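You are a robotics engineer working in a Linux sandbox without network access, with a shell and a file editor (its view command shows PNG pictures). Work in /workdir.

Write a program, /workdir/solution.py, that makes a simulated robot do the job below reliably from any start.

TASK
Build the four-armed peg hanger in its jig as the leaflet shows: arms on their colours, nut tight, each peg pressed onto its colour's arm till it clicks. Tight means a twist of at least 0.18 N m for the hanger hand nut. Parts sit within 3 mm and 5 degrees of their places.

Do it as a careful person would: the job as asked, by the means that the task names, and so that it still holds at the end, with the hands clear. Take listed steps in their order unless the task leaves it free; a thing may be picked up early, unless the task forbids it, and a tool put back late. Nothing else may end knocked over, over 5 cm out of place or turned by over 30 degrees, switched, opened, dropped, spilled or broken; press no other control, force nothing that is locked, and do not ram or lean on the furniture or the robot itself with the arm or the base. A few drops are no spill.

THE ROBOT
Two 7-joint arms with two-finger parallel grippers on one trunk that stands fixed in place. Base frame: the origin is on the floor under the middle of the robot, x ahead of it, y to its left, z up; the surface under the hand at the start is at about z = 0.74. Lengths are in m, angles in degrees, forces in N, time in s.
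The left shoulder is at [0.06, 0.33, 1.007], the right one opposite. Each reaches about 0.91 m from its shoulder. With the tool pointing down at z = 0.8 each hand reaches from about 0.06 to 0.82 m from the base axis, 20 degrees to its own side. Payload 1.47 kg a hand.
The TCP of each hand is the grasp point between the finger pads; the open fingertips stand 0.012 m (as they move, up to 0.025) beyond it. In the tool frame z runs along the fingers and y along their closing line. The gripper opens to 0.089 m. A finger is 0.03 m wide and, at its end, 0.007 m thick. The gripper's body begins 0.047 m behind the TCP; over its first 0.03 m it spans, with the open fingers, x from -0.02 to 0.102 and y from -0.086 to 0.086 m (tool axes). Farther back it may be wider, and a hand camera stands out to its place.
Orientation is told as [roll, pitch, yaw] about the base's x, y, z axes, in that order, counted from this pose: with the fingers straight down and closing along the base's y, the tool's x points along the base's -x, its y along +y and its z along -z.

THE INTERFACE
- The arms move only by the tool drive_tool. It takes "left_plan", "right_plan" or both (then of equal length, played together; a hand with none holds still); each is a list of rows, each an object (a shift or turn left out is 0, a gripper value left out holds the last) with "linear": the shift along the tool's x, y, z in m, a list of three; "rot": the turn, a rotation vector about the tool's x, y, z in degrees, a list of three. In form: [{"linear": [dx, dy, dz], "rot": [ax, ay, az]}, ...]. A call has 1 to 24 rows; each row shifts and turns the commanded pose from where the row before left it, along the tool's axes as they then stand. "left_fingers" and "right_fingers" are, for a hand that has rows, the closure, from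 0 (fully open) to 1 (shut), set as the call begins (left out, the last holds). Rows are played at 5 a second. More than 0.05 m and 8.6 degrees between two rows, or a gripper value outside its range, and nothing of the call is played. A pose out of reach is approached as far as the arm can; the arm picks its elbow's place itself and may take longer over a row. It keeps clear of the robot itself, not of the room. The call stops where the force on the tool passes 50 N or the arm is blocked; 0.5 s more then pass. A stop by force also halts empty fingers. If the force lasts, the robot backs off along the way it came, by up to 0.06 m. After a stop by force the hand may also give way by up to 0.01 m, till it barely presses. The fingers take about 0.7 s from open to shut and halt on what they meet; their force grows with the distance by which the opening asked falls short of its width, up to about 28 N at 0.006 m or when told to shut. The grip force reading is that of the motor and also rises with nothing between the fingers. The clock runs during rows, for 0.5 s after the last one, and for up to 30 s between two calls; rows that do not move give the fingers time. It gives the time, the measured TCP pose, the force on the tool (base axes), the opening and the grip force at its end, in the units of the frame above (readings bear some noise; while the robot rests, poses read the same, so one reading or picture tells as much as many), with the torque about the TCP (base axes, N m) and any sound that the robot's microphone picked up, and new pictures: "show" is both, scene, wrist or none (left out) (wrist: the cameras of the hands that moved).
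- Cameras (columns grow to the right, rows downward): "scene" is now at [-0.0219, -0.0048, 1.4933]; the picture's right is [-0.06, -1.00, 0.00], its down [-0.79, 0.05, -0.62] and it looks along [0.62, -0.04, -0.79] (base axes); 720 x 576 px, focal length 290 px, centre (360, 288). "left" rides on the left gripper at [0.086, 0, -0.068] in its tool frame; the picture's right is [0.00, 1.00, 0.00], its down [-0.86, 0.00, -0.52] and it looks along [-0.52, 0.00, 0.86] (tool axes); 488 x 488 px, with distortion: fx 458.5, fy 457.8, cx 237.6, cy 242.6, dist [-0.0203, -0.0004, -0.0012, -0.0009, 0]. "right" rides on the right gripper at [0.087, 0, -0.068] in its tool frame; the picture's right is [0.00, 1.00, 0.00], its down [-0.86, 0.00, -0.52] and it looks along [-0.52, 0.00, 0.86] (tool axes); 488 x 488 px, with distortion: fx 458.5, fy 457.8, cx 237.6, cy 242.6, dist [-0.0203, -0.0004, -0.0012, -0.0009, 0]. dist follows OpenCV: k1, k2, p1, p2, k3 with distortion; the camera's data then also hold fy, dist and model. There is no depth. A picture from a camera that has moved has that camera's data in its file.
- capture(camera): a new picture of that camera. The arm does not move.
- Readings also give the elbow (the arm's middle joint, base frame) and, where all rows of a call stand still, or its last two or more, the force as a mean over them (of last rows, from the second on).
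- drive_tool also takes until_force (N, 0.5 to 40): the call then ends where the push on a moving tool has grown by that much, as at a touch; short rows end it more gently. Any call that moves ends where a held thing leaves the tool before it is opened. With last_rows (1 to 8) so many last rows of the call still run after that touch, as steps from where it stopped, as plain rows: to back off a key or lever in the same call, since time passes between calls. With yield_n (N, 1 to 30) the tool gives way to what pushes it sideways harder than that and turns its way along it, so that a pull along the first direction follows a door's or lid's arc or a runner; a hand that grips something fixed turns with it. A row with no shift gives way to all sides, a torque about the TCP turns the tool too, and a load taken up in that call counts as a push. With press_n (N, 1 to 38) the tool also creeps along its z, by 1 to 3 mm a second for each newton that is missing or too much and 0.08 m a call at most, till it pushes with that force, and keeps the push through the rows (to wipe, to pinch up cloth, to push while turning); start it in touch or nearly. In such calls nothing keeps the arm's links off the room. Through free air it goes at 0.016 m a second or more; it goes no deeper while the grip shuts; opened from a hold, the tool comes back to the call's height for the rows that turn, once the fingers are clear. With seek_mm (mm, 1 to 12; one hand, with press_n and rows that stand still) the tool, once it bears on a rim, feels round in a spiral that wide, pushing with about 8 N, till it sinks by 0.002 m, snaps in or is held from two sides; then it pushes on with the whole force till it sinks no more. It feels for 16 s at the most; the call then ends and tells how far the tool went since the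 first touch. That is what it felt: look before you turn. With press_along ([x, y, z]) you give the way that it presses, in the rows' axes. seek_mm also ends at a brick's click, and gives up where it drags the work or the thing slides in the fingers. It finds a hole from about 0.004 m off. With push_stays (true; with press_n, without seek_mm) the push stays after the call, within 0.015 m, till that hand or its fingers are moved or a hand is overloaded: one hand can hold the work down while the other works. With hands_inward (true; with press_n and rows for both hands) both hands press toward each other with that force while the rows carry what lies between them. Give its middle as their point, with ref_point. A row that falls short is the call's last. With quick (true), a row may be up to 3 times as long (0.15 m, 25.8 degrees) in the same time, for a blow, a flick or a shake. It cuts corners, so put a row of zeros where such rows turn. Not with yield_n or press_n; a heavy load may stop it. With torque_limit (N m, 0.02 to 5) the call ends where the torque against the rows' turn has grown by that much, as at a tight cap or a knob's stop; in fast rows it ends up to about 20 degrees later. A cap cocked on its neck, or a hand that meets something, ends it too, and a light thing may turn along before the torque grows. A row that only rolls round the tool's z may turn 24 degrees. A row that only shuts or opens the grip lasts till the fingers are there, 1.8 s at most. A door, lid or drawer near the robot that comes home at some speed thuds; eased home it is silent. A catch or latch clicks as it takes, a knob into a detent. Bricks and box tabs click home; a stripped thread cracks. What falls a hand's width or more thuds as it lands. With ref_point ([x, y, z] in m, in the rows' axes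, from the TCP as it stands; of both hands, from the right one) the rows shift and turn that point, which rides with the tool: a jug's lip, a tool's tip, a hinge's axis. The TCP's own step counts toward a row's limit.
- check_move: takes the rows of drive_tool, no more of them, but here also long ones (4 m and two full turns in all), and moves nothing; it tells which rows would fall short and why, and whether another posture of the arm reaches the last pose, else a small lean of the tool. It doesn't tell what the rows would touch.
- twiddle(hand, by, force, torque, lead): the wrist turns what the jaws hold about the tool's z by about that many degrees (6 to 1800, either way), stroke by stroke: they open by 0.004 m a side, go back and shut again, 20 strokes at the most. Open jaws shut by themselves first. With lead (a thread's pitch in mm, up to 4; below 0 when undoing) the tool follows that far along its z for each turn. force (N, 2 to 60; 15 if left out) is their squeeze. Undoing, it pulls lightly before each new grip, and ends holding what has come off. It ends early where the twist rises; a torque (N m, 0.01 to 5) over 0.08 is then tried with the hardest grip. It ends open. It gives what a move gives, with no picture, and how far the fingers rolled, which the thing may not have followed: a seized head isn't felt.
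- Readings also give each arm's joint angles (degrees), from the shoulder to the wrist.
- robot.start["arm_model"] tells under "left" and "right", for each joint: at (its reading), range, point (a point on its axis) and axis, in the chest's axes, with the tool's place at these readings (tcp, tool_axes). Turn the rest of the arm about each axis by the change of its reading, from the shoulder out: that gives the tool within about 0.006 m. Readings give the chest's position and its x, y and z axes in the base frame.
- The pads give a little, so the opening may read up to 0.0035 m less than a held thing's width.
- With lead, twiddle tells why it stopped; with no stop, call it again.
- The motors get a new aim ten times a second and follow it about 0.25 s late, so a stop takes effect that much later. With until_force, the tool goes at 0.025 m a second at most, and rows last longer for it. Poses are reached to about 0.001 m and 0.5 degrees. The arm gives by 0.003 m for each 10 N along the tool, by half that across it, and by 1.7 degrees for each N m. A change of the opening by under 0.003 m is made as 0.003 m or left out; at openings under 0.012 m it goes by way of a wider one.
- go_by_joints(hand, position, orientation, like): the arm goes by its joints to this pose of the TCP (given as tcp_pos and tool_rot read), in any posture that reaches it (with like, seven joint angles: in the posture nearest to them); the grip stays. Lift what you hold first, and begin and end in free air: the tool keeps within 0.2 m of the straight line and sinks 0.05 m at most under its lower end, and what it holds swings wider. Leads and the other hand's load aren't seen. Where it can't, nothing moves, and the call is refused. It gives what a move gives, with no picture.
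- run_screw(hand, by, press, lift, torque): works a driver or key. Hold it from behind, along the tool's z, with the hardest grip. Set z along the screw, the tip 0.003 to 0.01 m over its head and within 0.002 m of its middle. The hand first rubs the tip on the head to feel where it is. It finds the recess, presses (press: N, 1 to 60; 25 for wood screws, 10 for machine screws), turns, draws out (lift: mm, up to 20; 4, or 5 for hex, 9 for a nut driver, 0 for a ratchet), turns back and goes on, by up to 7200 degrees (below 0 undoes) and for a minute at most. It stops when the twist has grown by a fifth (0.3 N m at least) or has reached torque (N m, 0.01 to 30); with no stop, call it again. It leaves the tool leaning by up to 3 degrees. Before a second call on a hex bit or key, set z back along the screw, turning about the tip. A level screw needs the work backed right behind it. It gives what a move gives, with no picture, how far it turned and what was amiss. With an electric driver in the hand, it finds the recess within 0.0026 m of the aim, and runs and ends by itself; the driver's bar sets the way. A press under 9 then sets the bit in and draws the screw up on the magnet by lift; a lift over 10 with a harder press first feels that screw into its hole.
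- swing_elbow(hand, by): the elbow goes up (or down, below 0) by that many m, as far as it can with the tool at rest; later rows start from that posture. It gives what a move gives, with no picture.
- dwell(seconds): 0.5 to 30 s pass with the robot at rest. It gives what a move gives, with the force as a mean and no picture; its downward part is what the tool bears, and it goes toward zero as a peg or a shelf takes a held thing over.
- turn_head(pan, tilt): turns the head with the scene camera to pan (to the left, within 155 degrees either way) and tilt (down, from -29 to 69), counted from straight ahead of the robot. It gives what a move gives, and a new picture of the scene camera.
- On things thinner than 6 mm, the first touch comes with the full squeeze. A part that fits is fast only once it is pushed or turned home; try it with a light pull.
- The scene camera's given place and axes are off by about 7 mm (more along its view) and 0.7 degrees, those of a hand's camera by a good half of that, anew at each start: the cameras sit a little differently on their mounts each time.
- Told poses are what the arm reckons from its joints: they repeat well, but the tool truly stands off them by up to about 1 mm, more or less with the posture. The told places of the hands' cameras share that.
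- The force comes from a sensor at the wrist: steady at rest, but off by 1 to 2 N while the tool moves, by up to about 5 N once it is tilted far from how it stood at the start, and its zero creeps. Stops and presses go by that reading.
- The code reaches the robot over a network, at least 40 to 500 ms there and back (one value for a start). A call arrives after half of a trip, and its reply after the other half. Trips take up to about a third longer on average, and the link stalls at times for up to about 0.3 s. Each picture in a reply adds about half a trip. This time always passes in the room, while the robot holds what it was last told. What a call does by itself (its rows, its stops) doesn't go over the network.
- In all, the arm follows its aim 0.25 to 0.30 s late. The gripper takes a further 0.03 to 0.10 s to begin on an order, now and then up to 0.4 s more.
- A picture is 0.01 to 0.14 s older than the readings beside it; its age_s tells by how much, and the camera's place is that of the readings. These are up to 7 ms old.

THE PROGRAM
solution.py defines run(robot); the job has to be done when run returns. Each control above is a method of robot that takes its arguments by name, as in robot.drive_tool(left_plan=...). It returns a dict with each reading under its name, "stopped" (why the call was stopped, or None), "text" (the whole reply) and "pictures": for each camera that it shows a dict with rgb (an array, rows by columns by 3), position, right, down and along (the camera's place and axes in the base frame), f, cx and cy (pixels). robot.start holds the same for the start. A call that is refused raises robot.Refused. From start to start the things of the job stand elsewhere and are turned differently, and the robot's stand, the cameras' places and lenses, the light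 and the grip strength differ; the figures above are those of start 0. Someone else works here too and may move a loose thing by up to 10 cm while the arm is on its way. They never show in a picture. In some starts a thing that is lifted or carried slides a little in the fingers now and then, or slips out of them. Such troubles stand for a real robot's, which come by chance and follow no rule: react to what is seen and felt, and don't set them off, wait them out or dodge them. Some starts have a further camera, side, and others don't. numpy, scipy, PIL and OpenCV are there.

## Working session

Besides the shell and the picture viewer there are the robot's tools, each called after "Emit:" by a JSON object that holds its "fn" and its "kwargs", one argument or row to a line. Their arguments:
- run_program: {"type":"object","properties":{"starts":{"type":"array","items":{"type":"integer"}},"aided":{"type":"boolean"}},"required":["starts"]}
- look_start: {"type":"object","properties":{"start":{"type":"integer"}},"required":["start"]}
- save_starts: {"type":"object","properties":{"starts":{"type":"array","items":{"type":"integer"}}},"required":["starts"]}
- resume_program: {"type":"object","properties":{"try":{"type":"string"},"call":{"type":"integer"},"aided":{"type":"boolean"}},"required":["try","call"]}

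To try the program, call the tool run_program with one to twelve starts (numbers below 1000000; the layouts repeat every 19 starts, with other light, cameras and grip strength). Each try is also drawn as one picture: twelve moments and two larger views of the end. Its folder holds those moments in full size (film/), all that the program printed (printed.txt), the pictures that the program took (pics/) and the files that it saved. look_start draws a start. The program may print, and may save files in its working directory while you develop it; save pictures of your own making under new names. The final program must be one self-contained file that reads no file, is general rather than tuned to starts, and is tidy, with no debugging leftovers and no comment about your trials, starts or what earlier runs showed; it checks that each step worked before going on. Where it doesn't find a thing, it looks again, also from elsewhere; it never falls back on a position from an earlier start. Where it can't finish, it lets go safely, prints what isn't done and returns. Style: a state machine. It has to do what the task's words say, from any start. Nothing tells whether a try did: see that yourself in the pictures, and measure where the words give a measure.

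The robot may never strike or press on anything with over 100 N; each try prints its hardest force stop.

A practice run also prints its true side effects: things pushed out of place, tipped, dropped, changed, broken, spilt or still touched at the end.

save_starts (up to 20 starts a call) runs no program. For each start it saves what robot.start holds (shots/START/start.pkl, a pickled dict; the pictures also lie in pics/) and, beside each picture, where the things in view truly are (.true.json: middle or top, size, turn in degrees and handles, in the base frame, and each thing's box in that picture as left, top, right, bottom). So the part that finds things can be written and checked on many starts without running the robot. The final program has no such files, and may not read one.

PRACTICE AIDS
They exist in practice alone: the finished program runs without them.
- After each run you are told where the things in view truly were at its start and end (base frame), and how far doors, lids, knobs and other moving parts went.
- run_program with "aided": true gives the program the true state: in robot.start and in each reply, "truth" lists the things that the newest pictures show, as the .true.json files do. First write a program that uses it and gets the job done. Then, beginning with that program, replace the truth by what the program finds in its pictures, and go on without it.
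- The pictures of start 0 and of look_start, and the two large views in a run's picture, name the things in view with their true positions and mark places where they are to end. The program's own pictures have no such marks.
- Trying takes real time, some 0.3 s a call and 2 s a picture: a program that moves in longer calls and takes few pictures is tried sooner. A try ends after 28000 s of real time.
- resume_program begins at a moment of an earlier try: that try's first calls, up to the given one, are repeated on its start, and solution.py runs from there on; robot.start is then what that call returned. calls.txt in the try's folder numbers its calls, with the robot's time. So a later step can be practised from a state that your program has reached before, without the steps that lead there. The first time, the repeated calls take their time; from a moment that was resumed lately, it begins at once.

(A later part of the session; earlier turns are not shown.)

```bash
cd /workdir && cat src/f_plan.py
```

```text
# ---------------------------------------------------------------- choosing grasps

APPROACH = 45 * MM      # the last stretch to a part, along the fingers
FIRST_LIFT, SECOND_LIFT = 14 * MM, 20 * MM      # of a part that is picked up; the first is felt
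SPARE_OPENING, RELEASE_OPENING = 14 * MM, 9 * MM        # more than a part's width
DARING = 20             # the cost of a grasp whose fingers may brush something
AMPLE = 20              # so many grasps to choose from are enough
SLIP_STEPS, SLIP_OPENING = 3, 6 * MM        # how a part that is laid down is let go
LONGEST_PUSH = 50 * MM      # before the part is looked at again
RISK = 2 * MM           # the margin that is given up where room is scarce
PUSH_GAP = 2 * MM       # between the fingers and a part that they are about to push

# Ways to reach round a part, as room gets scarce: the spare opening, the margin that is given up, and the cost.
REACHES = [(SPARE_OPENING, 0, 0), (9 * MM, 0, 1), (5 * MM, 0, 4), (5 * MM, RISK, DARING)]

# pose is the tool in the held part's frame; askew tells that the jaws hold it by two edges, not by two faces;
# opening is that with which the part is approached, and approach the length of that stretch
Grasp = namedtuple('Grasp', 'pose width cost askew opening approach', defaults=[FULL_OPENING, APPROACH])
Option = namedtuple('Option', 'cost hand grasp')
Shove = namedtuple('Shove', 'hand grasp way')       # grasp is where the shut fingers begin
Pusher = namedtuple('Pusher', 'pose low right cost')        # low and right bound the fingertips


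def grasps_at(axes, centre, depth, width, cost, pitches, askew=False):
    """Grasps from the z side of axes, closing along their y, with the fingertips depth (mm) beyond centre (mm)."""
    found = []
    for flip, pitch in itertools.product((0, 180), pitches):
        tool = turn('y', pitch) @ turn('z', flip) @ DOWN @ shift(z=depth(abs(np.radians(pitch))) * MM - fingertip(width * MM))
        found.append(Grasp(shift(*np.multiply(centre, MM)) @ axes @ tool, width * MM, cost + (pitch / 35) ** 2, askew))
    return found


def above(height):
    """The depth that keeps the fingertips' corners no more than height (mm) under the centre, whatever the pitch."""
    return lambda pitch: (height - 15 * np.sin(pitch)) / np.cos(pitch)


def arm_grasps():
    """Grasps from all round an arm. Those from its sides keep between the studs."""
    found = []
    for roll in range(-180, 180, 10):
        axes, skew = turn('x', roll), abs((roll + 45) % 90 - 45)
        width, across = np.ptp(BAR @ axes[:3, 1]) / MM, abs(axes[1, 1]) > 0.8
        places = [(x, (x / 35) ** 2) for x in (0, -15, 15, -30, 30, -45, 45, -58, 58)] if across else \
            [(-36, 1), (-50, 2), (5.5, 2), (45.5, 3)]
        depths = [(3.2, 0)] if roll % 180 == 0 else [(5, 0), (1, 1), (-2, 3)] if skew == 0 else [(5, 0), (3, 1), (1.5, 3)]
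        for (x, cost), (depth, extra) in itertools.product(places, depths):
            found += grasps_at(axes, (x, 0, 5), above(depth), width, cost + extra + 2 * (skew > 0),
                               (0, 14, -14, 26, -26), skew > 0)
    return found


def round_grasps(centre, depths, width, pitches):
    return [grasp for yaw in range(0, 180, 15) for depth, cost in depths
            for grasp in grasps_at(turn('z', yaw), centre, depth, width, cost, pitches)]


def plate_grasps():
    """Grasps by the plate's boss and, to turn it over when it lies on that, by its rim."""
    undersides = [turn('zx', (yaw, 180)) @ shift(-3.5 * MM) for yaw in range(0, 360, 30)]
    return (round_grasps((0, 0, 9), [(above(3.4), 0)], 28, (0, 12, -12))
            + [grasp for axes in undersides for grasp in grasps_at(axes, (0, 0, 2), above(4), 84.5, 0, [49])])


def side_grasps(yaw, height, depth, width, pitches):
    """Grasps on a peg that lies down, at a height along it. The tool is pitched toward its head."""
    return [grasp for side, pitch in itertools.product((1, -1), pitches)
            for grasp in grasps_at(turn('z', yaw) @ turn('y', -90 * side), (0, 0, height - 0.4 * pitch), above(depth),
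                                   width, 6, [side * pitch])]


# the grasps with which a peg that lies down can be stood up: by its flat sides, or by its spring
RAISING = [grasp for grasp in side_grasps(0, 52, 7, 12, [41]) + side_grasps(90, 36, 4.2, 26, [50]) if grasp.pose[2, 0] < 0]
RAISING_OPENINGS = 26 * MM, 40 * MM


def peg_grasps():
    """Grasps from above by a peg's flat sides, dearer where the camera would look straight down the peg.

    The others serve to move one that has fallen over: by its flat sides, by its legs, or by its spring.
    """
    found = grasps_at(np.eye(4), (0, 0, 42), lambda pitch: 11, 12, 0, (-46, -37, -30, -22, -12, 0, 12, 22, 30, 37, 46))
    found = [grasp._replace(cost=grasp.cost + (max(0, grasp.pose[2, 0] - 0.25) / 0.16) ** 2) for grasp in found]
    for place in (0, 15, 5.5, 12), (0, 30, 5.5, 12), (0, 44, 5.5, 12), (90, 15, 4.2, 26), (90, 30, 4.2, 26):
        found += side_grasps(*place, (-40, -27, -14, 0, 14, 27, 40))
    return found + RAISING


GRASPS = {
    ARM: arm_grasps(),
    PLATE: plate_grasps(),
    NUT: round_grasps((0, 0, 8), [(above(5), 0), (above(1), 1)], 31, (0, 15, -15, 30, -30))
    + round_grasps((0, 0, 8), [(lambda pitch: 4, 1), (lambda pitch: 0, 2), (lambda pitch: -2, 4)], 31,
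                   (30, -30, 45, -45, 60, -60, 75, -75)),
    PEG: peg_grasps()}

# How a part may be let go on the board: axes, its turns about them then, those at which it comes to rest, and the cost.
LAYINGS = {
    ARM: [('x', 0, 0, 0)] + [('x', side * tilt, side * rest, cost) for side in (1, -1) for tilt, rest, cost in (
        (22, 0, 1), (40, 0, 2), (50, 0, 4), (90, 90, 15), (102, 90, 16), (137, 137, 30))],
    PLATE: [('x', 0, 0, 0), ('x', 20, 0, 3)] + [('zx', (spin, 81), (spin, 0), 20) for spin in range(0, 360, 30)],
    NUT: [('x', 0, 0, 0), ('x', 20, 0, 3), ('x', 40, 0, 5)],
    PEG: [('x', 0, 0, 0)] + [(axis, side * tilt, side * tilt, 20) for side in (1, -1) for axis, tilt in (('x', 90), ('y', 95))]}
DROPS = [(2 * MM, 0), (6 * MM, 5), (15 * MM, 40)]       # from how high, where the gripper is in the way, and the cost


def rolled(grasp, opening):
    """An askew grasp on an arm, after the jaws have rolled the arm as far as their opening shows."""
    for roll in sorted(range(-60, 61), key=abs):
        pose = frame(ARM.middle) @ turn('x', roll) @ frame(-ARM.middle) @ grasp.pose
        if np.ptp(BAR @ pose[:3, 1]) < opening + 0.6 * MM:
            return grasp._replace(pose=pose, width=opening)
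    return grasp


def backed(poses, distance=APPROACH):
    return poses @ shift(z=-distance)


def slipped(poses, steps):
    """Tool poses after steps that open the fingers by SLIP_OPENING each, and slide the lower one out level."""
    poses, rise = poses.copy(), poses[..., 2:3, 1]
    poses[..., :3, 3] += steps * np.concatenate([-10 * MM * rise * poses[..., :2, 1], SLIP_OPENING / 2 * abs(rise)], -1)
    return poses


def effort(hand, poses):
    """The cost of holding the tool in poses."""
    tilt = 180 - lean(poses)
    return hand.strain(poses) + np.where(tilt < 52, (tilt / 30) ** 2, np.inf)


def access(hand, poses, openings, relief, risk=0.0, approach=APPROACH):
    """The cost of working at poses: within reach, free at the openings, and at the last one on the way in."""
    costs = effort(hand, poses) + hand.strain(backed(poses, approach)) / 4
    checks = [(each, 0, relief) for each in openings] + [(openings[-1], approach, relief.whole)]
    for opening, back, things in checks + [(openings[-1], back, relief) for back in np.arange(0.3 * APPROACH, approach - 0.02, 0.02)]:
        left = np.flatnonzero(costs < np.inf)
        costs[left[Gripper(opening).room(things, backed(poses[left], back), -risk) < 0]] = np.inf
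    left = np.flatnonzero(costs < np.inf)
    costs[left[Gripper(openings[-1]).room(relief, poses[left], 4 * MM) < 0]] += 1.5
    return costs


def alike(first, second):
    """Whether two grasps hold a part at the same place, or at its mirror image."""
    return first.width == second.width and np.linalg.norm(abs(first.pose[:3, 3]) - abs(second.pose[:3, 3])) < 6 * MM


def pick_options(hands, part, relief, pose=None):
    """Every grasp with which a hand can take a part where it lies, or in another pose, the cheapest first."""
    options, by_width = [], {}
    for grasp in GRASPS[part.shape]:
        failures = sum(alike(grasp, failed) for failed in part.failed_grasps)
        by_width.setdefault(round(grasp.width, 3), []).append(grasp._replace(cost=grasp.cost + 4 * failures))
    for hand, (width, grasps) in itertools.product(hands, by_width.items()):
        poses = (part.pose if pose is None else pose) @ np.array([grasp.pose for grasp in grasps])
        left = np.flatnonzero(effort(hand, poses) < np.inf)
        for spare, risk, extra in REACHES:
            costs = access(hand, poses[left], (width, width + spare), relief, risk) + extra + hand.parked / 2
            options += [Option(cost + grasps[index].cost, hand, grasps[index]._replace(opening=width + spare))
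                        for cost, index in zip(costs, left) if cost < np.inf]
            left = left[costs == np.inf]
    return sorted(options, key=lambda option: option.cost)


def way_out(hand, tool, grasp, part, relief):
    """Tool poses that take a part, just lifted, further up and clear of the hanger; none if there is no way."""
    load = apply(inverse(grasp.pose), part.shape.cloud)
    if not relief.covers(tool, load):
        return [raised(tool, SECOND_LIFT)]
    starts = np.array([raised(tool, SECOND_LIFT), tool])
    ways = np.array([[turn('z', angle) @ shift(distance) @ turn('z', -angle) for distance in np.arange(0, 0.16, 0.006)]
                     for angle in range(0, 360, 15)]) @ starts[:, None, None]
    room = np.minimum(Gripper(grasp.width).room(relief, ways, -RISK), relief.room(ways, load, 0)).reshape(ways.shape[:3])
    free = np.logical_and.accumulate((room > 0) & (hand.strain(ways) < np.inf), axis=2)
    ends = np.argwhere(free & ~relief.covers(ways, load[::3]))
    if not len(ends):
        return []
    start, angle, step = ends[ends[:, 2].argmin()]
    return [starts[start], ways[start, angle, step], ways[0, angle, step]]


def pushers():
    """Tool poses whose shut fingers reach a little under the origin, with their front at it, to push along y."""
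    fingers, found = surface_points(finger_pieces(0), 1.5 * MM), []
    for way, tilt, depth in itertools.product(range(0, 360, 30), (0, 12, 24, 36, 49), (7, 5, 3.5)):
        for spin in {0, 90, 180, 270, -way % 360, (180 - way) % 360} if tilt else {0}:
            tool = turn('ZYZ', (way, tilt, spin)) @ DOWN
            tips = apply(tool, fingers)
            tips = tips[tips[:, 2] < tips[:, 2].min() + depth * MM]
            front = tips[tips[:, 1] > tips[:, 1].max() - 2 * MM, 0]
            origin = np.r_[front.mean(), tips[:, 1:].max(0)]
            found.append(Pusher(frame(-origin) @ tool, tips.min(0) - origin - MM, tips[:, 0].max() - origin[0] + MM,
                                7 - depth + 4 * (1 - np.ptp(front) / (32 * MM))))
    return found


PUSHERS = pushers()


def pushes(part, axes):
    """The poses from which the pushers push a part along the y of axes."""
    place = inverse(axes) @ part.pose
    bulk = apply(place, surface_points(part.shape.blocks, 4 * MM))
    top = bulk[abs(bulk[:, 0]) < 12 * MM, 2].max()
    x, y, z = apply(place, part.shape.skin).T
    rears = [y[(x > low[0]) & (x < right) & (z > top + low[2])].min(initial=0) for _, low, right, _ in PUSHERS]
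    return np.array([axes @ shift(0, rear - PUSH_GAP, top) @ pusher.pose for rear, pusher in zip(rears, PUSHERS)])


def choice(options):
    """How wide a choice of grasps there is, up to an ample one."""
    return min(AMPLE, sum(1 if option.cost < DARING else 0.1 for option in options))


def strokes(hands, part, relief, axes, lever, distances, approach):
    """Shoves along the y of axes, whose origin is lever from the part's middle, as (distance, pose of the part, shove).

    Where the fingers can't go the whole distance, the shove covers the first stretch of it.
    """
    poses, ahead, shove = pushes(part, axes), axes[:3, 1], None
    totals = np.array([access(hand, poses, [0], relief, RISK, approach) for hand in hands]) + [each.cost for each in PUSHERS]
    for distance in np.multiply(distances, MM):
        angle = np.degrees(distance * np.cross(lever, ahead)[2] / (dot(lever, lever) + part.shape.size ** 2 / 3))
        pose = axes @ shift(y=distance) @ turn('z', angle) @ inverse(axes) @ part.pose
        for hand, row in zip(hands, totals):
            left = np.flatnonzero(row < np.inf)
            row[left] += access(hand, frame((distance + PUSH_GAP) * ahead) @ poses[left], [0], relief, RISK, approach) / 4
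        if totals.min() < np.inf and distance < LONGEST_PUSH:
            side, index = np.unravel_index(totals.argmin(), totals.shape)
            shove = Shove(hands[side], Grasp(inverse(part.pose) @ poses[index], 0, 0, False, 0, approach), distance * ahead)
        elif not shove or np.linalg.norm(shove.way) < 9 * MM:
            return
        if abs(angle) > 60 or relief.room(pose, part.shape.cloud, 2 * MM) < -3 * MM:
            return
        yield distance, pose, shove


def best_shove(hands, part, relief, present):
    """How to push a part over the table toward where the choice of grasps is widest; None unless that beats the present one.

    A short push square to the part is tried first. Else it may go any way or turn the part by an end, and the fingers may
    reach in under the hanger. Where no push leads to a grasp, the longest is better than none.
    """
    points = apply(part.pose, part.shape.cloud)
    length = np.linalg.svd((points - points.mean(0))[:, :2], full_matrices=False)[2][0]
    middle = shift(*points.mean(0)[:2]) @ turn('z', np.degrees(np.arctan2(length[1], length[0])))
    square = [(0, angle) for angle in range(0, 360, 90)]
    others = [(0, angle) for angle in range(0, 360, 30) if part.shape is not ARM or angle % 180 not in (60, 120)]
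    if part.shape is ARM or part.shape is PEG and lean(part.pose) > 45:
        others += itertools.product(np.multiply((0.75, -0.75), part.shape.size), (0, 30, 150, 180, 210, 330))
    best, most = None, 1.5 * present
    for approach, ways, distances in ((APPROACH, square, (3, 4.5, 6, 8, 11, 16, 26)),
                                      (2 * APPROACH, others, (10, 20, 32, 46, 62, 80, 100, 125, 150))):
        for offset, angle in ways if best is None else ():
            axes = middle @ shift(offset) @ turn('z', angle)
            for distance, pose, shove in strokes(hands, part, relief, axes, offset * middle[:3, 0], distances, approach):
                stroke = np.linalg.norm(shove.way)
                share = (0.85 if offset or angle % 90 else 1) * (1 - 2 * distance) * min(1, 0.5 + stroke / distance)
                if AMPLE * share <= most:
                    break
                merit = share * choice(pick_options(hands, part, relief.whole, pose)) + 0.1 * stroke * (ways is others)
                if merit > most:
                    best, most = shove, merit
    return best


def is_square(grasp):
    """Whether a grasp holds a peg from above by its flat sides."""
    return lean(grasp.pose) > 132 and abs(grasp.pose[1, 1]) > 0.9


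def best_seat(hand, part, grasp, seats, relief):
    """The cost and the pose of the best of the seats for a part in a grasp."""
    if grasp.askew or part.shape is NUT and lean(grasp.pose) < 176 or part.shape is PEG and not is_square(grasp):
        return np.inf, None
    costs = access(hand, seats @ grasp.pose, (grasp.width, grasp.width + RELEASE_OPENING), relief)
    return costs.min(), seats[costs.argmin()]


def direct_option(part, options, seats, relief):
    """The option that takes a part to a seat most easily, with the whole cost; or None."""
    best = None
    for option in options:
        if best and option.cost >= best.cost:
            break
        cost = option.cost + best_seat(option.hand, part, option.grasp, seats, relief)[0]
        if cost < (best.cost if best else np.inf):
            best = option._replace(cost=cost)
    return best


def stopovers(hands, part, seats, relief):
    """Poses in which a part may be let go on a free spot of the board, and the cost of going on from each.

    From there it is to go to its seat or, if it is a peg that lies down, to be stood up.
    """
    shape = part.shape
    seating = [(hand, np.array([grasp.pose for grasp in GRASPS[shape] if grasp.cost < 2
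                                and best_seat(hand, part, grasp, seats, relief)[0] < np.inf])) for hand in hands]
    raising = [(hand, np.array([grasp.pose for grasp in RAISING if shape is PEG])) for hand in hands]
    spots = np.array([shift(x, y, BOARD_Z) @ turn('z', yaw) for x in np.arange(-0.12, 0.12, 0.03)
                      for y in np.arange(-0.33, 0.34, 0.03) for yaw in range(0, 360, 30)])
    poses, costs = [], []
    for axis, tilt, rest, cost in LAYINGS[shape]:
        let_go, rested = (raised(tilted, -apply(tilted, shape.cloud)[:, 2].min())
                          for tilted in (turn(axis, angle) @ frame(-shape.middle) for angle in (tilt, rest)))
        pivot = shape.cloud[[apply(let_go, shape.cloud)[:, 2].argmin()]]
        let_go = shift(*(apply(rested, pivot) - apply(let_go, pivot))[0, :2]) @ let_go
        fallen = lean(rested) > 45
        placed = apply(spots @ rested, shape.cloud[::4])
        on_board = ((placed[..., :2] > BOARD[0, :2] + 12 * MM) & (placed[..., :2] < BOARD[-1, :2] - 12 * MM)).all((1, 2))
        free = spots[on_board & (relief.under(placed, 26 * MM).max(1) < BOARD_Z + MM)]
        further = np.full(len(free), 12.0)
        for hand, grasps in raising if fallen else seating:
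            if len(grasps) and len(free):
                tools = (free @ rested)[:, None] @ grasps
                handiest = tools[np.arange(len(free)), effort(hand, tools).argmin(1)]
                further = np.minimum(further, access(hand, handiest, RAISING_OPENINGS, relief) if fallen else effort(hand, handiest))
        cramped = relief.under(apply(free, shape.middle[None])[:, 0], 76 * MM) > -40 * MM
        poses.append(free @ let_go)
        costs.append(cost + further + 3 * cramped)
    return np.concatenate(poses), np.concatenate(costs)


def best_stopover(hand, grasp, poses, costs, relief):
    """The cost and the pose of the best of the stopovers for a part in a grasp."""
    ranks = costs + effort(hand, poses @ grasp.pose)
    order = np.argsort(ranks)[:np.isfinite(ranks).sum()]
    order = order[np.unique(np.geomspace(1, len(order), 150).astype(int)) - 1] if len(order) else order
    best = np.inf, None
    for drop, extra in DROPS:
        if len(order) and ranks.min() + extra < best[0]:
            places = raised(poses[order], drop)
            tools = places @ grasp.pose
            totals = (costs[order] + extra + access(hand, tools, (grasp.width, grasp.width + 4 * MM), relief) / 2
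                      + access(hand, slipped(tools, SLIP_STEPS), [grasp.width + SLIP_STEPS * SLIP_OPENING], relief) / 2)
            best = min(best, (totals.min(), places[totals.argmin()]), key=lambda each: each[0])
    return best
```

```bash
cd /workdir && cat src/d_scene.py dev/debug.py dev/exp_drop2.py
```

```text
# ---------------------------------------------------------------- the room that the hands have

CELL = 2 * MM
UNDERSIDE = -16 * MM        # the height up to which there is room under the hanger
CRUISE = 30 * MM        # the least height of the TCP on longer ways
AREA_FROM, AREA_TO = np.array([-0.36, -0.66]), np.array([0.52, 0.66])


class Relief:
    """The highest thing over each spot of the table."""

    def __init__(self, pieces):
        heights = np.full(np.rint((AREA_TO - AREA_FROM) / CELL).astype(int), TABLE_Z, np.float32)
        for piece in sorted(pieces, key=lambda piece: piece[:, 2].max()):
            outline = cv2.convexHull(np.rint((piece[:, 1::-1] - AREA_FROM[::-1]) / CELL * 16).astype(np.int32))
            cv2.fillConvexPoly(heights, outline, float(piece[:, 2].max()), shift=4)
        self.heights = heights
        self.grown = {}
        self.whole = self       # what is met on a way from above

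    @staticmethod
    def cells(points):
        limit = np.rint((AREA_TO - AREA_FROM) / CELL) - 1
        return tuple(np.moveaxis(np.clip(np.rint((points[..., :2] - AREA_FROM) / CELL), 0, limit).astype(int), -1, 0))

    def add(self, points):
        np.maximum.at(self.heights, self.cells(points), points[:, 2])
        self.grown = {}

    def under(self, points, margin):
        """The greatest height within a margin of each point."""
        radius = int(round(margin / CELL))
        if radius not in self.grown:
            disc = cv2.getStructuringElement(cv2.MORPH_ELLIPSE, (2 * radius + 1,) * 2)
            self.grown[radius] = cv2.dilate(self.heights, disc)
        return self.grown[radius][self.cells(points)]

    def room(self, poses, points, margin):
        """How far each pose could sink before one of its points meets something."""
        poses = np.reshape(poses, (-1, 4, 4)).astype(np.float32)
        room = []
        for first in range(0, len(poses), 200):
            placed = apply(poses[first:first + 200], points.astype(np.float32))
            room.append((placed[..., 2] - self.under(placed, margin)).min(-1))
        return np.concatenate(room) if room else np.zeros(0)


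class Undercut(Relief):
    """A relief with room under the hanger: low points meet only the pieces that stand on the table."""

    def __init__(self, pieces, whole):
        super().__init__(pieces)
        self.whole = whole

    def under(self, points, margin):
        return np.where(points[..., 2] < UNDERSIDE, super().under(points, margin), self.whole.under(points, margin))

    def covers(self, poses, points):
        """Whether, at each pose, one of the points lies under the hanger."""
        placed = apply(poses, points)
        return ((placed[..., 2] < UNDERSIDE) & (self.whole.under(placed, 6 * MM) > UNDERSIDE)).any(-1)


class Gripper:
    """Points on the gripper's surface at one opening."""
    made = {}
    body = surface_points(BODY, 13 * MM)

    def __new__(cls, opening):
        key = int(round(min(opening, FULL_OPENING) / (2 * MM)))
        if key not in cls.made:
            cls.made[key] = gripper = super().__new__(cls)
            gripper.fingers = surface_points(finger_pieces(2 * MM * key), 5 * MM)
            gripper.knuckles = surface_points(knuckle_pieces(2 * MM * key), 7 * MM)
        return cls.made[key]

    def room(self, relief, poses, extra=0.0):
        """How far each pose could sink and still keep a safe distance from everything."""
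        return np.min([relief.room(poses, self.fingers, 2 * MM + extra) - MM,
                       relief.room(poses, self.knuckles, 6 * MM + extra) - 4 * MM,
                       relief.room(poses, self.body, 10 * MM + extra) - 6 * MM], 0)


def parking(hand, aside):
    """A pose high over the near edge of the table, on a hand's own side."""
    return shift(0.37 - hand.jig[0, 3], hand.side * aside, 0.24) @ turn('z', 180) @ DOWN


def viewpoints(hand, points, distance, count, relief):
    """Reachable, free tool poses from which the camera sees points from different sides, in a handy order.

    Where the gripper, open or shut, has no room at the distance asked for, it stands farther back.
    """
    tilts = [(0, 0), (12, 0), (-12, 0), (24, 0), (-24, 0), (36, 0), (-36, 0), (0, 12), (0, -12), (0, 24), (0, -24)]
    poses = np.array([turn('z', yaw) @ DOWN @ turn('yx', tilt) for yaw in range(0, 360, 15) for tilt in tilts] * 3)
    farther = np.repeat((0, 0.05, 0.1), len(poses) // 3)
    cameras = poses @ hand.camera
    looks = cameras[:, :3, 2]
    eyes = points.mean(0) - (distance + farther[:, None]) * looks
    poses[:, :3, 3] = eyes - cameras[:, :3, 3]
    sight = points[:, None] + (eyes[:, None, None] - points[:, None]) * np.linspace(0.1, 0.9, 40)[:, None]
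    blocked = (relief.under(sight, 0) > sight[..., 2]).any(-1).mean(-1)
    slant = np.degrees(np.arccos(-looks[:, 2]))
    costs = hand.strain(poses) + ((180 - lean(poses)) / 24) ** 2 + 5 * blocked + np.clip(slant - 40, 0, None) / 4 + 60 * farther
    for opening in np.linspace(FULL_OPENING, 0, 4):
        left = np.flatnonzero(costs < np.inf)
        costs[left[Gripper(opening).room(relief.whole, poses[left], 10 * MM) < 10 * MM]] = np.inf
    twists = hand.posture(poses).twist - hand.posture(hand.pose).twist
    chosen, ranks = [], costs + abs(twists) / 150
    while len(chosen) < count and ranks.min() < np.inf:
        chosen.append(ranks.argmin())
        apart = np.degrees(np.arccos(np.clip(looks @ looks[chosen].T, -1, 1))).min(1)
        ranks = np.where(apart > 12, costs - np.minimum(apart, 48) / 10, np.inf)
    chosen.sort(key=lambda index: twists[index])
    return poses[chosen[::-1] if chosen and abs(twists[chosen[-1]]) < abs(twists[chosen[0]]) else chosen]


def route(hand, goal, opening, relief, load=None):
    """Poses that lead to a goal: up as far as need be, across, and down. load holds a carried part's points."""
    start, gripper = hand.aimed, Gripper(opening)
    shoulder = apply(inverse(hand.jig), hand.shoulder[None])[0]

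    def within_reach(pose):
        inward = unit((shoulder - pose[:3, 3]) * (1, 1, 0))
        return frame(1.1 * max(0.0, 6 * MM - hand.posture(pose).spare) * inward) @ pose

    def room(poses):
        room = gripper.room(relief, poses, 6 * MM)
        return room if load is None else np.minimum(room, relief.room(poses, load, 10 * MM))

    best = None
    lowest = CRUISE if gap(start, goal)[0] > 40 * MM else -np.inf
    for upright in (False, True):
        for height in np.arange(max(min(start[2, 3], goal[2, 3]), lowest), 0.4, 0.015):
            corners = [raised(pose, max(0.0, height - pose[2, 3])) for pose in (start, goal)]
            if upright:
                corners[1:1] = [frame(pose[:3, 3], Rotation.from_rotvec(swing(pose[:3, 2], -np.eye(3)[2])).as_matrix()
                                      @ pose[:3, :3]) for pose in corners]
            corners = [within_reach(pose) for pose in corners]
            across = [corners[0]] + [pose for a, b in zip(corners, corners[1:]) for pose in hand.sweep(a, b)]
            between = [a @ nudge(step_between(a, b) * share) for a, b in zip(across, across[1:]) for share in (1 / 3, 2 / 3)]
            if room(np.array(across + between)).min() > 6 * MM:
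                spare, bend, twist, _ = hand.posture(np.array(across))
                fault = max(0, 15 - bend.min()) + max(0, abs(twist).max() - 170) + max(0, -spare.min() / MM)
                if best is None or fault < best[0]:
                    best = fault, across + [goal]
                break
        if best and best[0] == 0:
            break
    if best is None:
        raise Trouble('no free way')
    path = [start] + best[1]
    return [b for a, b in zip(path, path[1:]) if max(gap(a, b)) > 1e-6] or [goal]


# ================= development wrapper (not part of the final program)
import pickle, time, traceback, os
np.set_printoptions(suppress=True, linewidth=250, precision=2)
LOG = open('log.txt', 'w'); PICS = []; CALLS = [0]; SNAPS = {}; JOB = [None]
def log(*a): print(*a, file=LOG, flush=True)
import warnings; warnings.simplefilter('ignore')
def six(p): return np.r_[p[:3, 3] / MM, Rotation.from_matrix(p[:3, :3]).as_euler('xyz', degrees=True)].round(2)
def mmdeg(s): return np.r_[s[:3] / MM, np.degrees(s[3:])].round(2)

class Spy:
    def __init__(self, robot): self._r = robot; self.start = robot.start; self.Refused = robot.Refused
    def __getattr__(self, name):
        def f(**k):
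            r = getattr(self._r, name)(**k); CALLS[0] += 1
            if name != 'capture':
                h = k.get('hand') or ('left' if 'left_plan' in k else 'right')
                extra = [l for l in r['text'].splitlines() if not l.startswith(('t:', 'left_', 'right_', 'chest', 'head', 'stops so far')) and 'joints allow' not in l]
                extra = [l.replace('the force on the tool changed by as much as was asked; the commanded pose now lies on the row\'s line, as far along as the tool got', 'TOUCH') for l in extra]
                if abs(r[h + '_elbow'][1]) > 0.46: extra.append(f'ELBOW {r[h + "_elbow"]}')
                o = ' '.join(f'{a[-7:]}={np.round(b, 2)}' for a, b in k.items() if 'plan' not in a and a != 'hand')
                log(f'    #{CALLS[0]} t{r["t"]} {h[0]} {name if name != "drive_tool" else len(k[h + "_plan"])}', o or '', r[h + '_tcp_pos'], r[h + '_tool_rot'] if np.linalg.norm(r[h + '_force']) > 3 else '', 'F', r[h + '_force'], 'T', r[h + '_wrist_torque'], 'w', r[h + '_grip_width'], r[h + '_grip_force'], ' | '.join(extra)[:600])
            return r
        return f

_look = Hand.look
def look(self):
    p = _look(self); p.index = len(PICS)
    PICS.append(dict(hand=self.name, opening=p.opening, told=p.told, told_tool=p.told_tool, focal=p.focal, centre=p.centre, distortion=p.distortion,
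                     raw=cv2.imencode('.png', p.raw)[1], tag=STATE[0], call=CALLS[0]))
    log(f'   pic {p.index} #{CALLS[0]} off', mmdeg(self.offset)[:3], 'J', self.reading('joint angles')); return p
Hand.look = look
MEASURES = []
_wm = World.measure
def wm(self, part, guess, doubt, pictures, blinds=(), **o):
    f = _wm(self, part, guess, doubt, pictures, blinds, **o); ax = o.get('axes', guess)
    log(f'   measure {part} pics {[p.index for p in pictures]} sup {f.support:.2f} n {f.count} pose', six(f.pose), 'step', mmdeg(step_between(ax, f.pose @ inverse(guess) @ ax)))
    MEASURES.append(dict(part=self.parts.index(part) if part in self.parts else -1, guess=guess, doubt=doubt, pics=[p.index for p in pictures], o=o, fit=tuple(f), poses=[q.pose for q in self.parts]))
    return f
World.measure = wm
_rec = recognise
def recognise(shape, colour, clump, pictures, others):
    f = _rec(shape, colour, clump, pictures, others)
    log(f'   recognise {colour} {shape.name} pics {[p.index for p in pictures]} clump {len(clump)} {(clump.mean(0) / MM).round()} sup {f.support:.2f} n {f.count} pose', six(f.pose)); return f

STATE = ['']
STOP = lambda job: False
_lg = Job.open_up
def lg(self, *a):
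    if self.seat is not None: log('  let go', self.part, mmdeg(step_between(self.seat, self.hand.pose @ inverse(self.grasp.pose))), self.hand.clicked)
    return _lg(self, *a)
Job.open_up = lg
HAND_KEYS = ('jig', 'mount', 'told_mount', 'offset', 'white_gain', 'aim', 'parked', 'shoulder', 'reply', 'clicked')
def snapshot(job, name):
    idx = lambda p: None if p is None else job.world.parts.index(p)
    rest = {k: v for k, v in job.__dict__.items() if k not in ('hands', 'world', 'part', 'hand', 'grasp', 'attempts', 'misses', 'hindrances', 'corrections', 'trouble', 'pictures', 'to_review', 'find_jig')}
    return pickle.dumps(dict(state=name, hands={h.name: {k: ({a: b for a, b in h.reply.items() if a not in ('pictures', 'truth')} if k == 'reply' else getattr(h, k)) for k in HAND_KEYS} for h in job.hands},
                parts=[{k: v for k, v in p.__dict__.items() if k not in ('shape', 'failed_grasps')} for p in job.world.parts], part=idx(job.part),
                hand=job.hand and job.hand.name, grasp=job.grasp and tuple(job.grasp), rest=rest))
def wrap(name):
    f = getattr(Job, name)
    def g(self, *a):
        STATE[0] = name; SNAPS[CALLS[0], name] = snapshot(self, name); t0 = time.process_time()
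        log(f'STATE {name} #{CALLS[0]} {self.part}')
        if name in ('press_home', 'tighten'): log('  short', mmdeg(step_between(self.seat, self.hand.pose @ inverse(self.grasp.pose))), 'seat', six(self.seat))
        if name == 'straighten' and self.hand.clicked: log('  let go', self.part, mmdeg(step_between(self.seat, self.held)), 'True+')
        if name == 'review': log('  OFF', [round(off_line(a) / MM, 1) for a in self.world.arms.values()])
        if name == 'next_step' and STOP(self): return self.withdraw
        try: r = f(self, *a)
        except Trouble as t: log('TROUBLE', type(t).__name__, t); raise
        except Exception: log('TROUBLE', traceback.format_exc()); raise
        if name == 'survey':
            for h in self.hands: log('  CAL', h.name, six(h.jig), mmdeg(step_between(np.eye(4), h.mount)), (h.told_mount[:3, 3] / MM).round(2), h.white_gain)
            log('  missing', [str(p) for p in self.world.parts if p.pose is None], 'leaflet', (self.world.leaflet[[0, -1]] / MM).round().tolist())
        if r == self.shove: log('  way', (self.way / MM).round(), 'tool', six(self.part.pose @ self.grasp.pose), 'tilt', round(180 - lean(self.part.pose @ self.grasp.pose)), self.grasp.approach)
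        if name in ('plan', 'pick', 'deliver'): log('  grasp', self.hand.name, six(self.grasp.pose), 'askew', self.grasp.askew, 'w', round(self.grasp.width, 4), round(self.grasp.opening, 4), 'cpu', round(time.process_time() - t0, 1))
        return r
    g.__name__ = name
    setattr(Job, name, g)
for n in 'find_jig survey next_step examine search plan pick deliver set_down insert verify tighten review recover withdraw give_up press_home take_stock straighten realign shove check_arms'.split():
    if hasattr(Job, n): wrap(n)

def restore(robot, path, call, name):
    d = pickle.load(open(path, 'rb')); s = pickle.loads(d['snaps'][call, name])
    job = Job.__new__(Job); job.hands = []; job.world = World(); job.world.leaflet = d['leaflet']
    for n in ('right', 'left'):
        h = Hand.__new__(Hand); h.robot, h.name, h.side, h.clicked = robot, n, 1 if n == 'left' else -1, False; h.__dict__.update(s['hands'][n]); job.hands.append(h)
    for p, v in zip(job.world.parts, s['parts']): p.__dict__.update(v)
    job.part = None if s['part'] is None else job.world.parts[s['part']]
    job.hand = next((h for h in job.hands if h.name == s['hand']), None); g = s['grasp']; job.grasp = g and (Grasp(g[0], g[2], g[3], False) if np.ndim(g[1]) else Grasp(*g))
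    job.attempts = Counter(); job.misses = Counter(); job.hindrances = Counter(); job.corrections = Counter(); job.trouble = None; job.calibrated = True; job.seat = None; job.__dict__.update({k: v for k, v in s['rest'].items() if k != 'seats'}); CALLS[0] = call
    return job

def run(robot):
    spy = Spy(robot)
    job = restore(spy, *RESUME) if RESUME else Job(spy)
    try:
        if 'experiment' in globals(): experiment(job)
        else:
            if RESUME: job.find_jig = getattr(job, RESUME[2])
            job.run()
    except Exception: log(traceback.format_exc()); print(traceback.format_exc()[-600:])
    finally:
        pickle.dump(dict(hands={h.name: {k: getattr(h, k) for k in HAND_KEYS[:5] + ('shoulder',)} for h in job.hands}, pics=PICS, snaps=SNAPS, measures=MEASURES, leaflet=job.world.leaflet.astype(np.float32)), open('dump.pkl', 'wb'))

DROP = dict(todo=None)
_deliver = Job.deliver
def deliver(self):
    part, hand = self.part, self.hand
    if DROP['todo'] is None:
        rng = np.random.default_rng(int(abs(self.hands[0].jig[0, 3]) * 1e7))
        picks = [int(rng.integers(4)), int(rng.integers(4, 6))] + [int(i) for i in rng.choice(np.arange(6, 15), 2, replace=False)]
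        DROP['todo'] = {i: rng.uniform(0.3, 1.0) for i in picks}; log('DROPS', DROP['todo'])
    index = self.world.parts.index(part)
    if index in DROP['todo']:
        cost, seat = best_seat(hand, part, self.grasp, self.seats, self.world.relief())
        if seat is not None:
            share = DROP['todo'].pop(index)
            for other in self.hands:
                if other is not hand and not other.parked: self.park(other)
            way = route(hand, seat @ shift(0, ASIDE * (part.shape is PEG), part.shape.entry + 8 * MM) @ self.grasp.pose, hand.opening, self.world.relief(), apply(inverse(self.grasp.pose), part.shape.cloud))
            hand.move(way[:max(1, round(share * len(way)))])
            log('FORCED DROP', part, six(self.held)); print('forced drop', part); hand.grip(hand.opening + 6 * MM); hand.drive([backed(hand.aimed, 30 * MM)], rest=1); hand.grip(0)
            raise Dropped('forced')
    return _deliver(self)
deliver.__name__ = 'deliver'; Job.deliver = deliver

_give_up = Job.give_up
def give_up(self):
    part = self.part
    if part is not None and part.shape is PEG and not self.holding and part.pose is not None and part.seat is None:
        log('SKIP', part); print('skipped', part); part.seat = part.pose; return self.next_step
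    return _give_up(self)
give_up.__name__ = 'give_up'; Job.give_up = give_up
```

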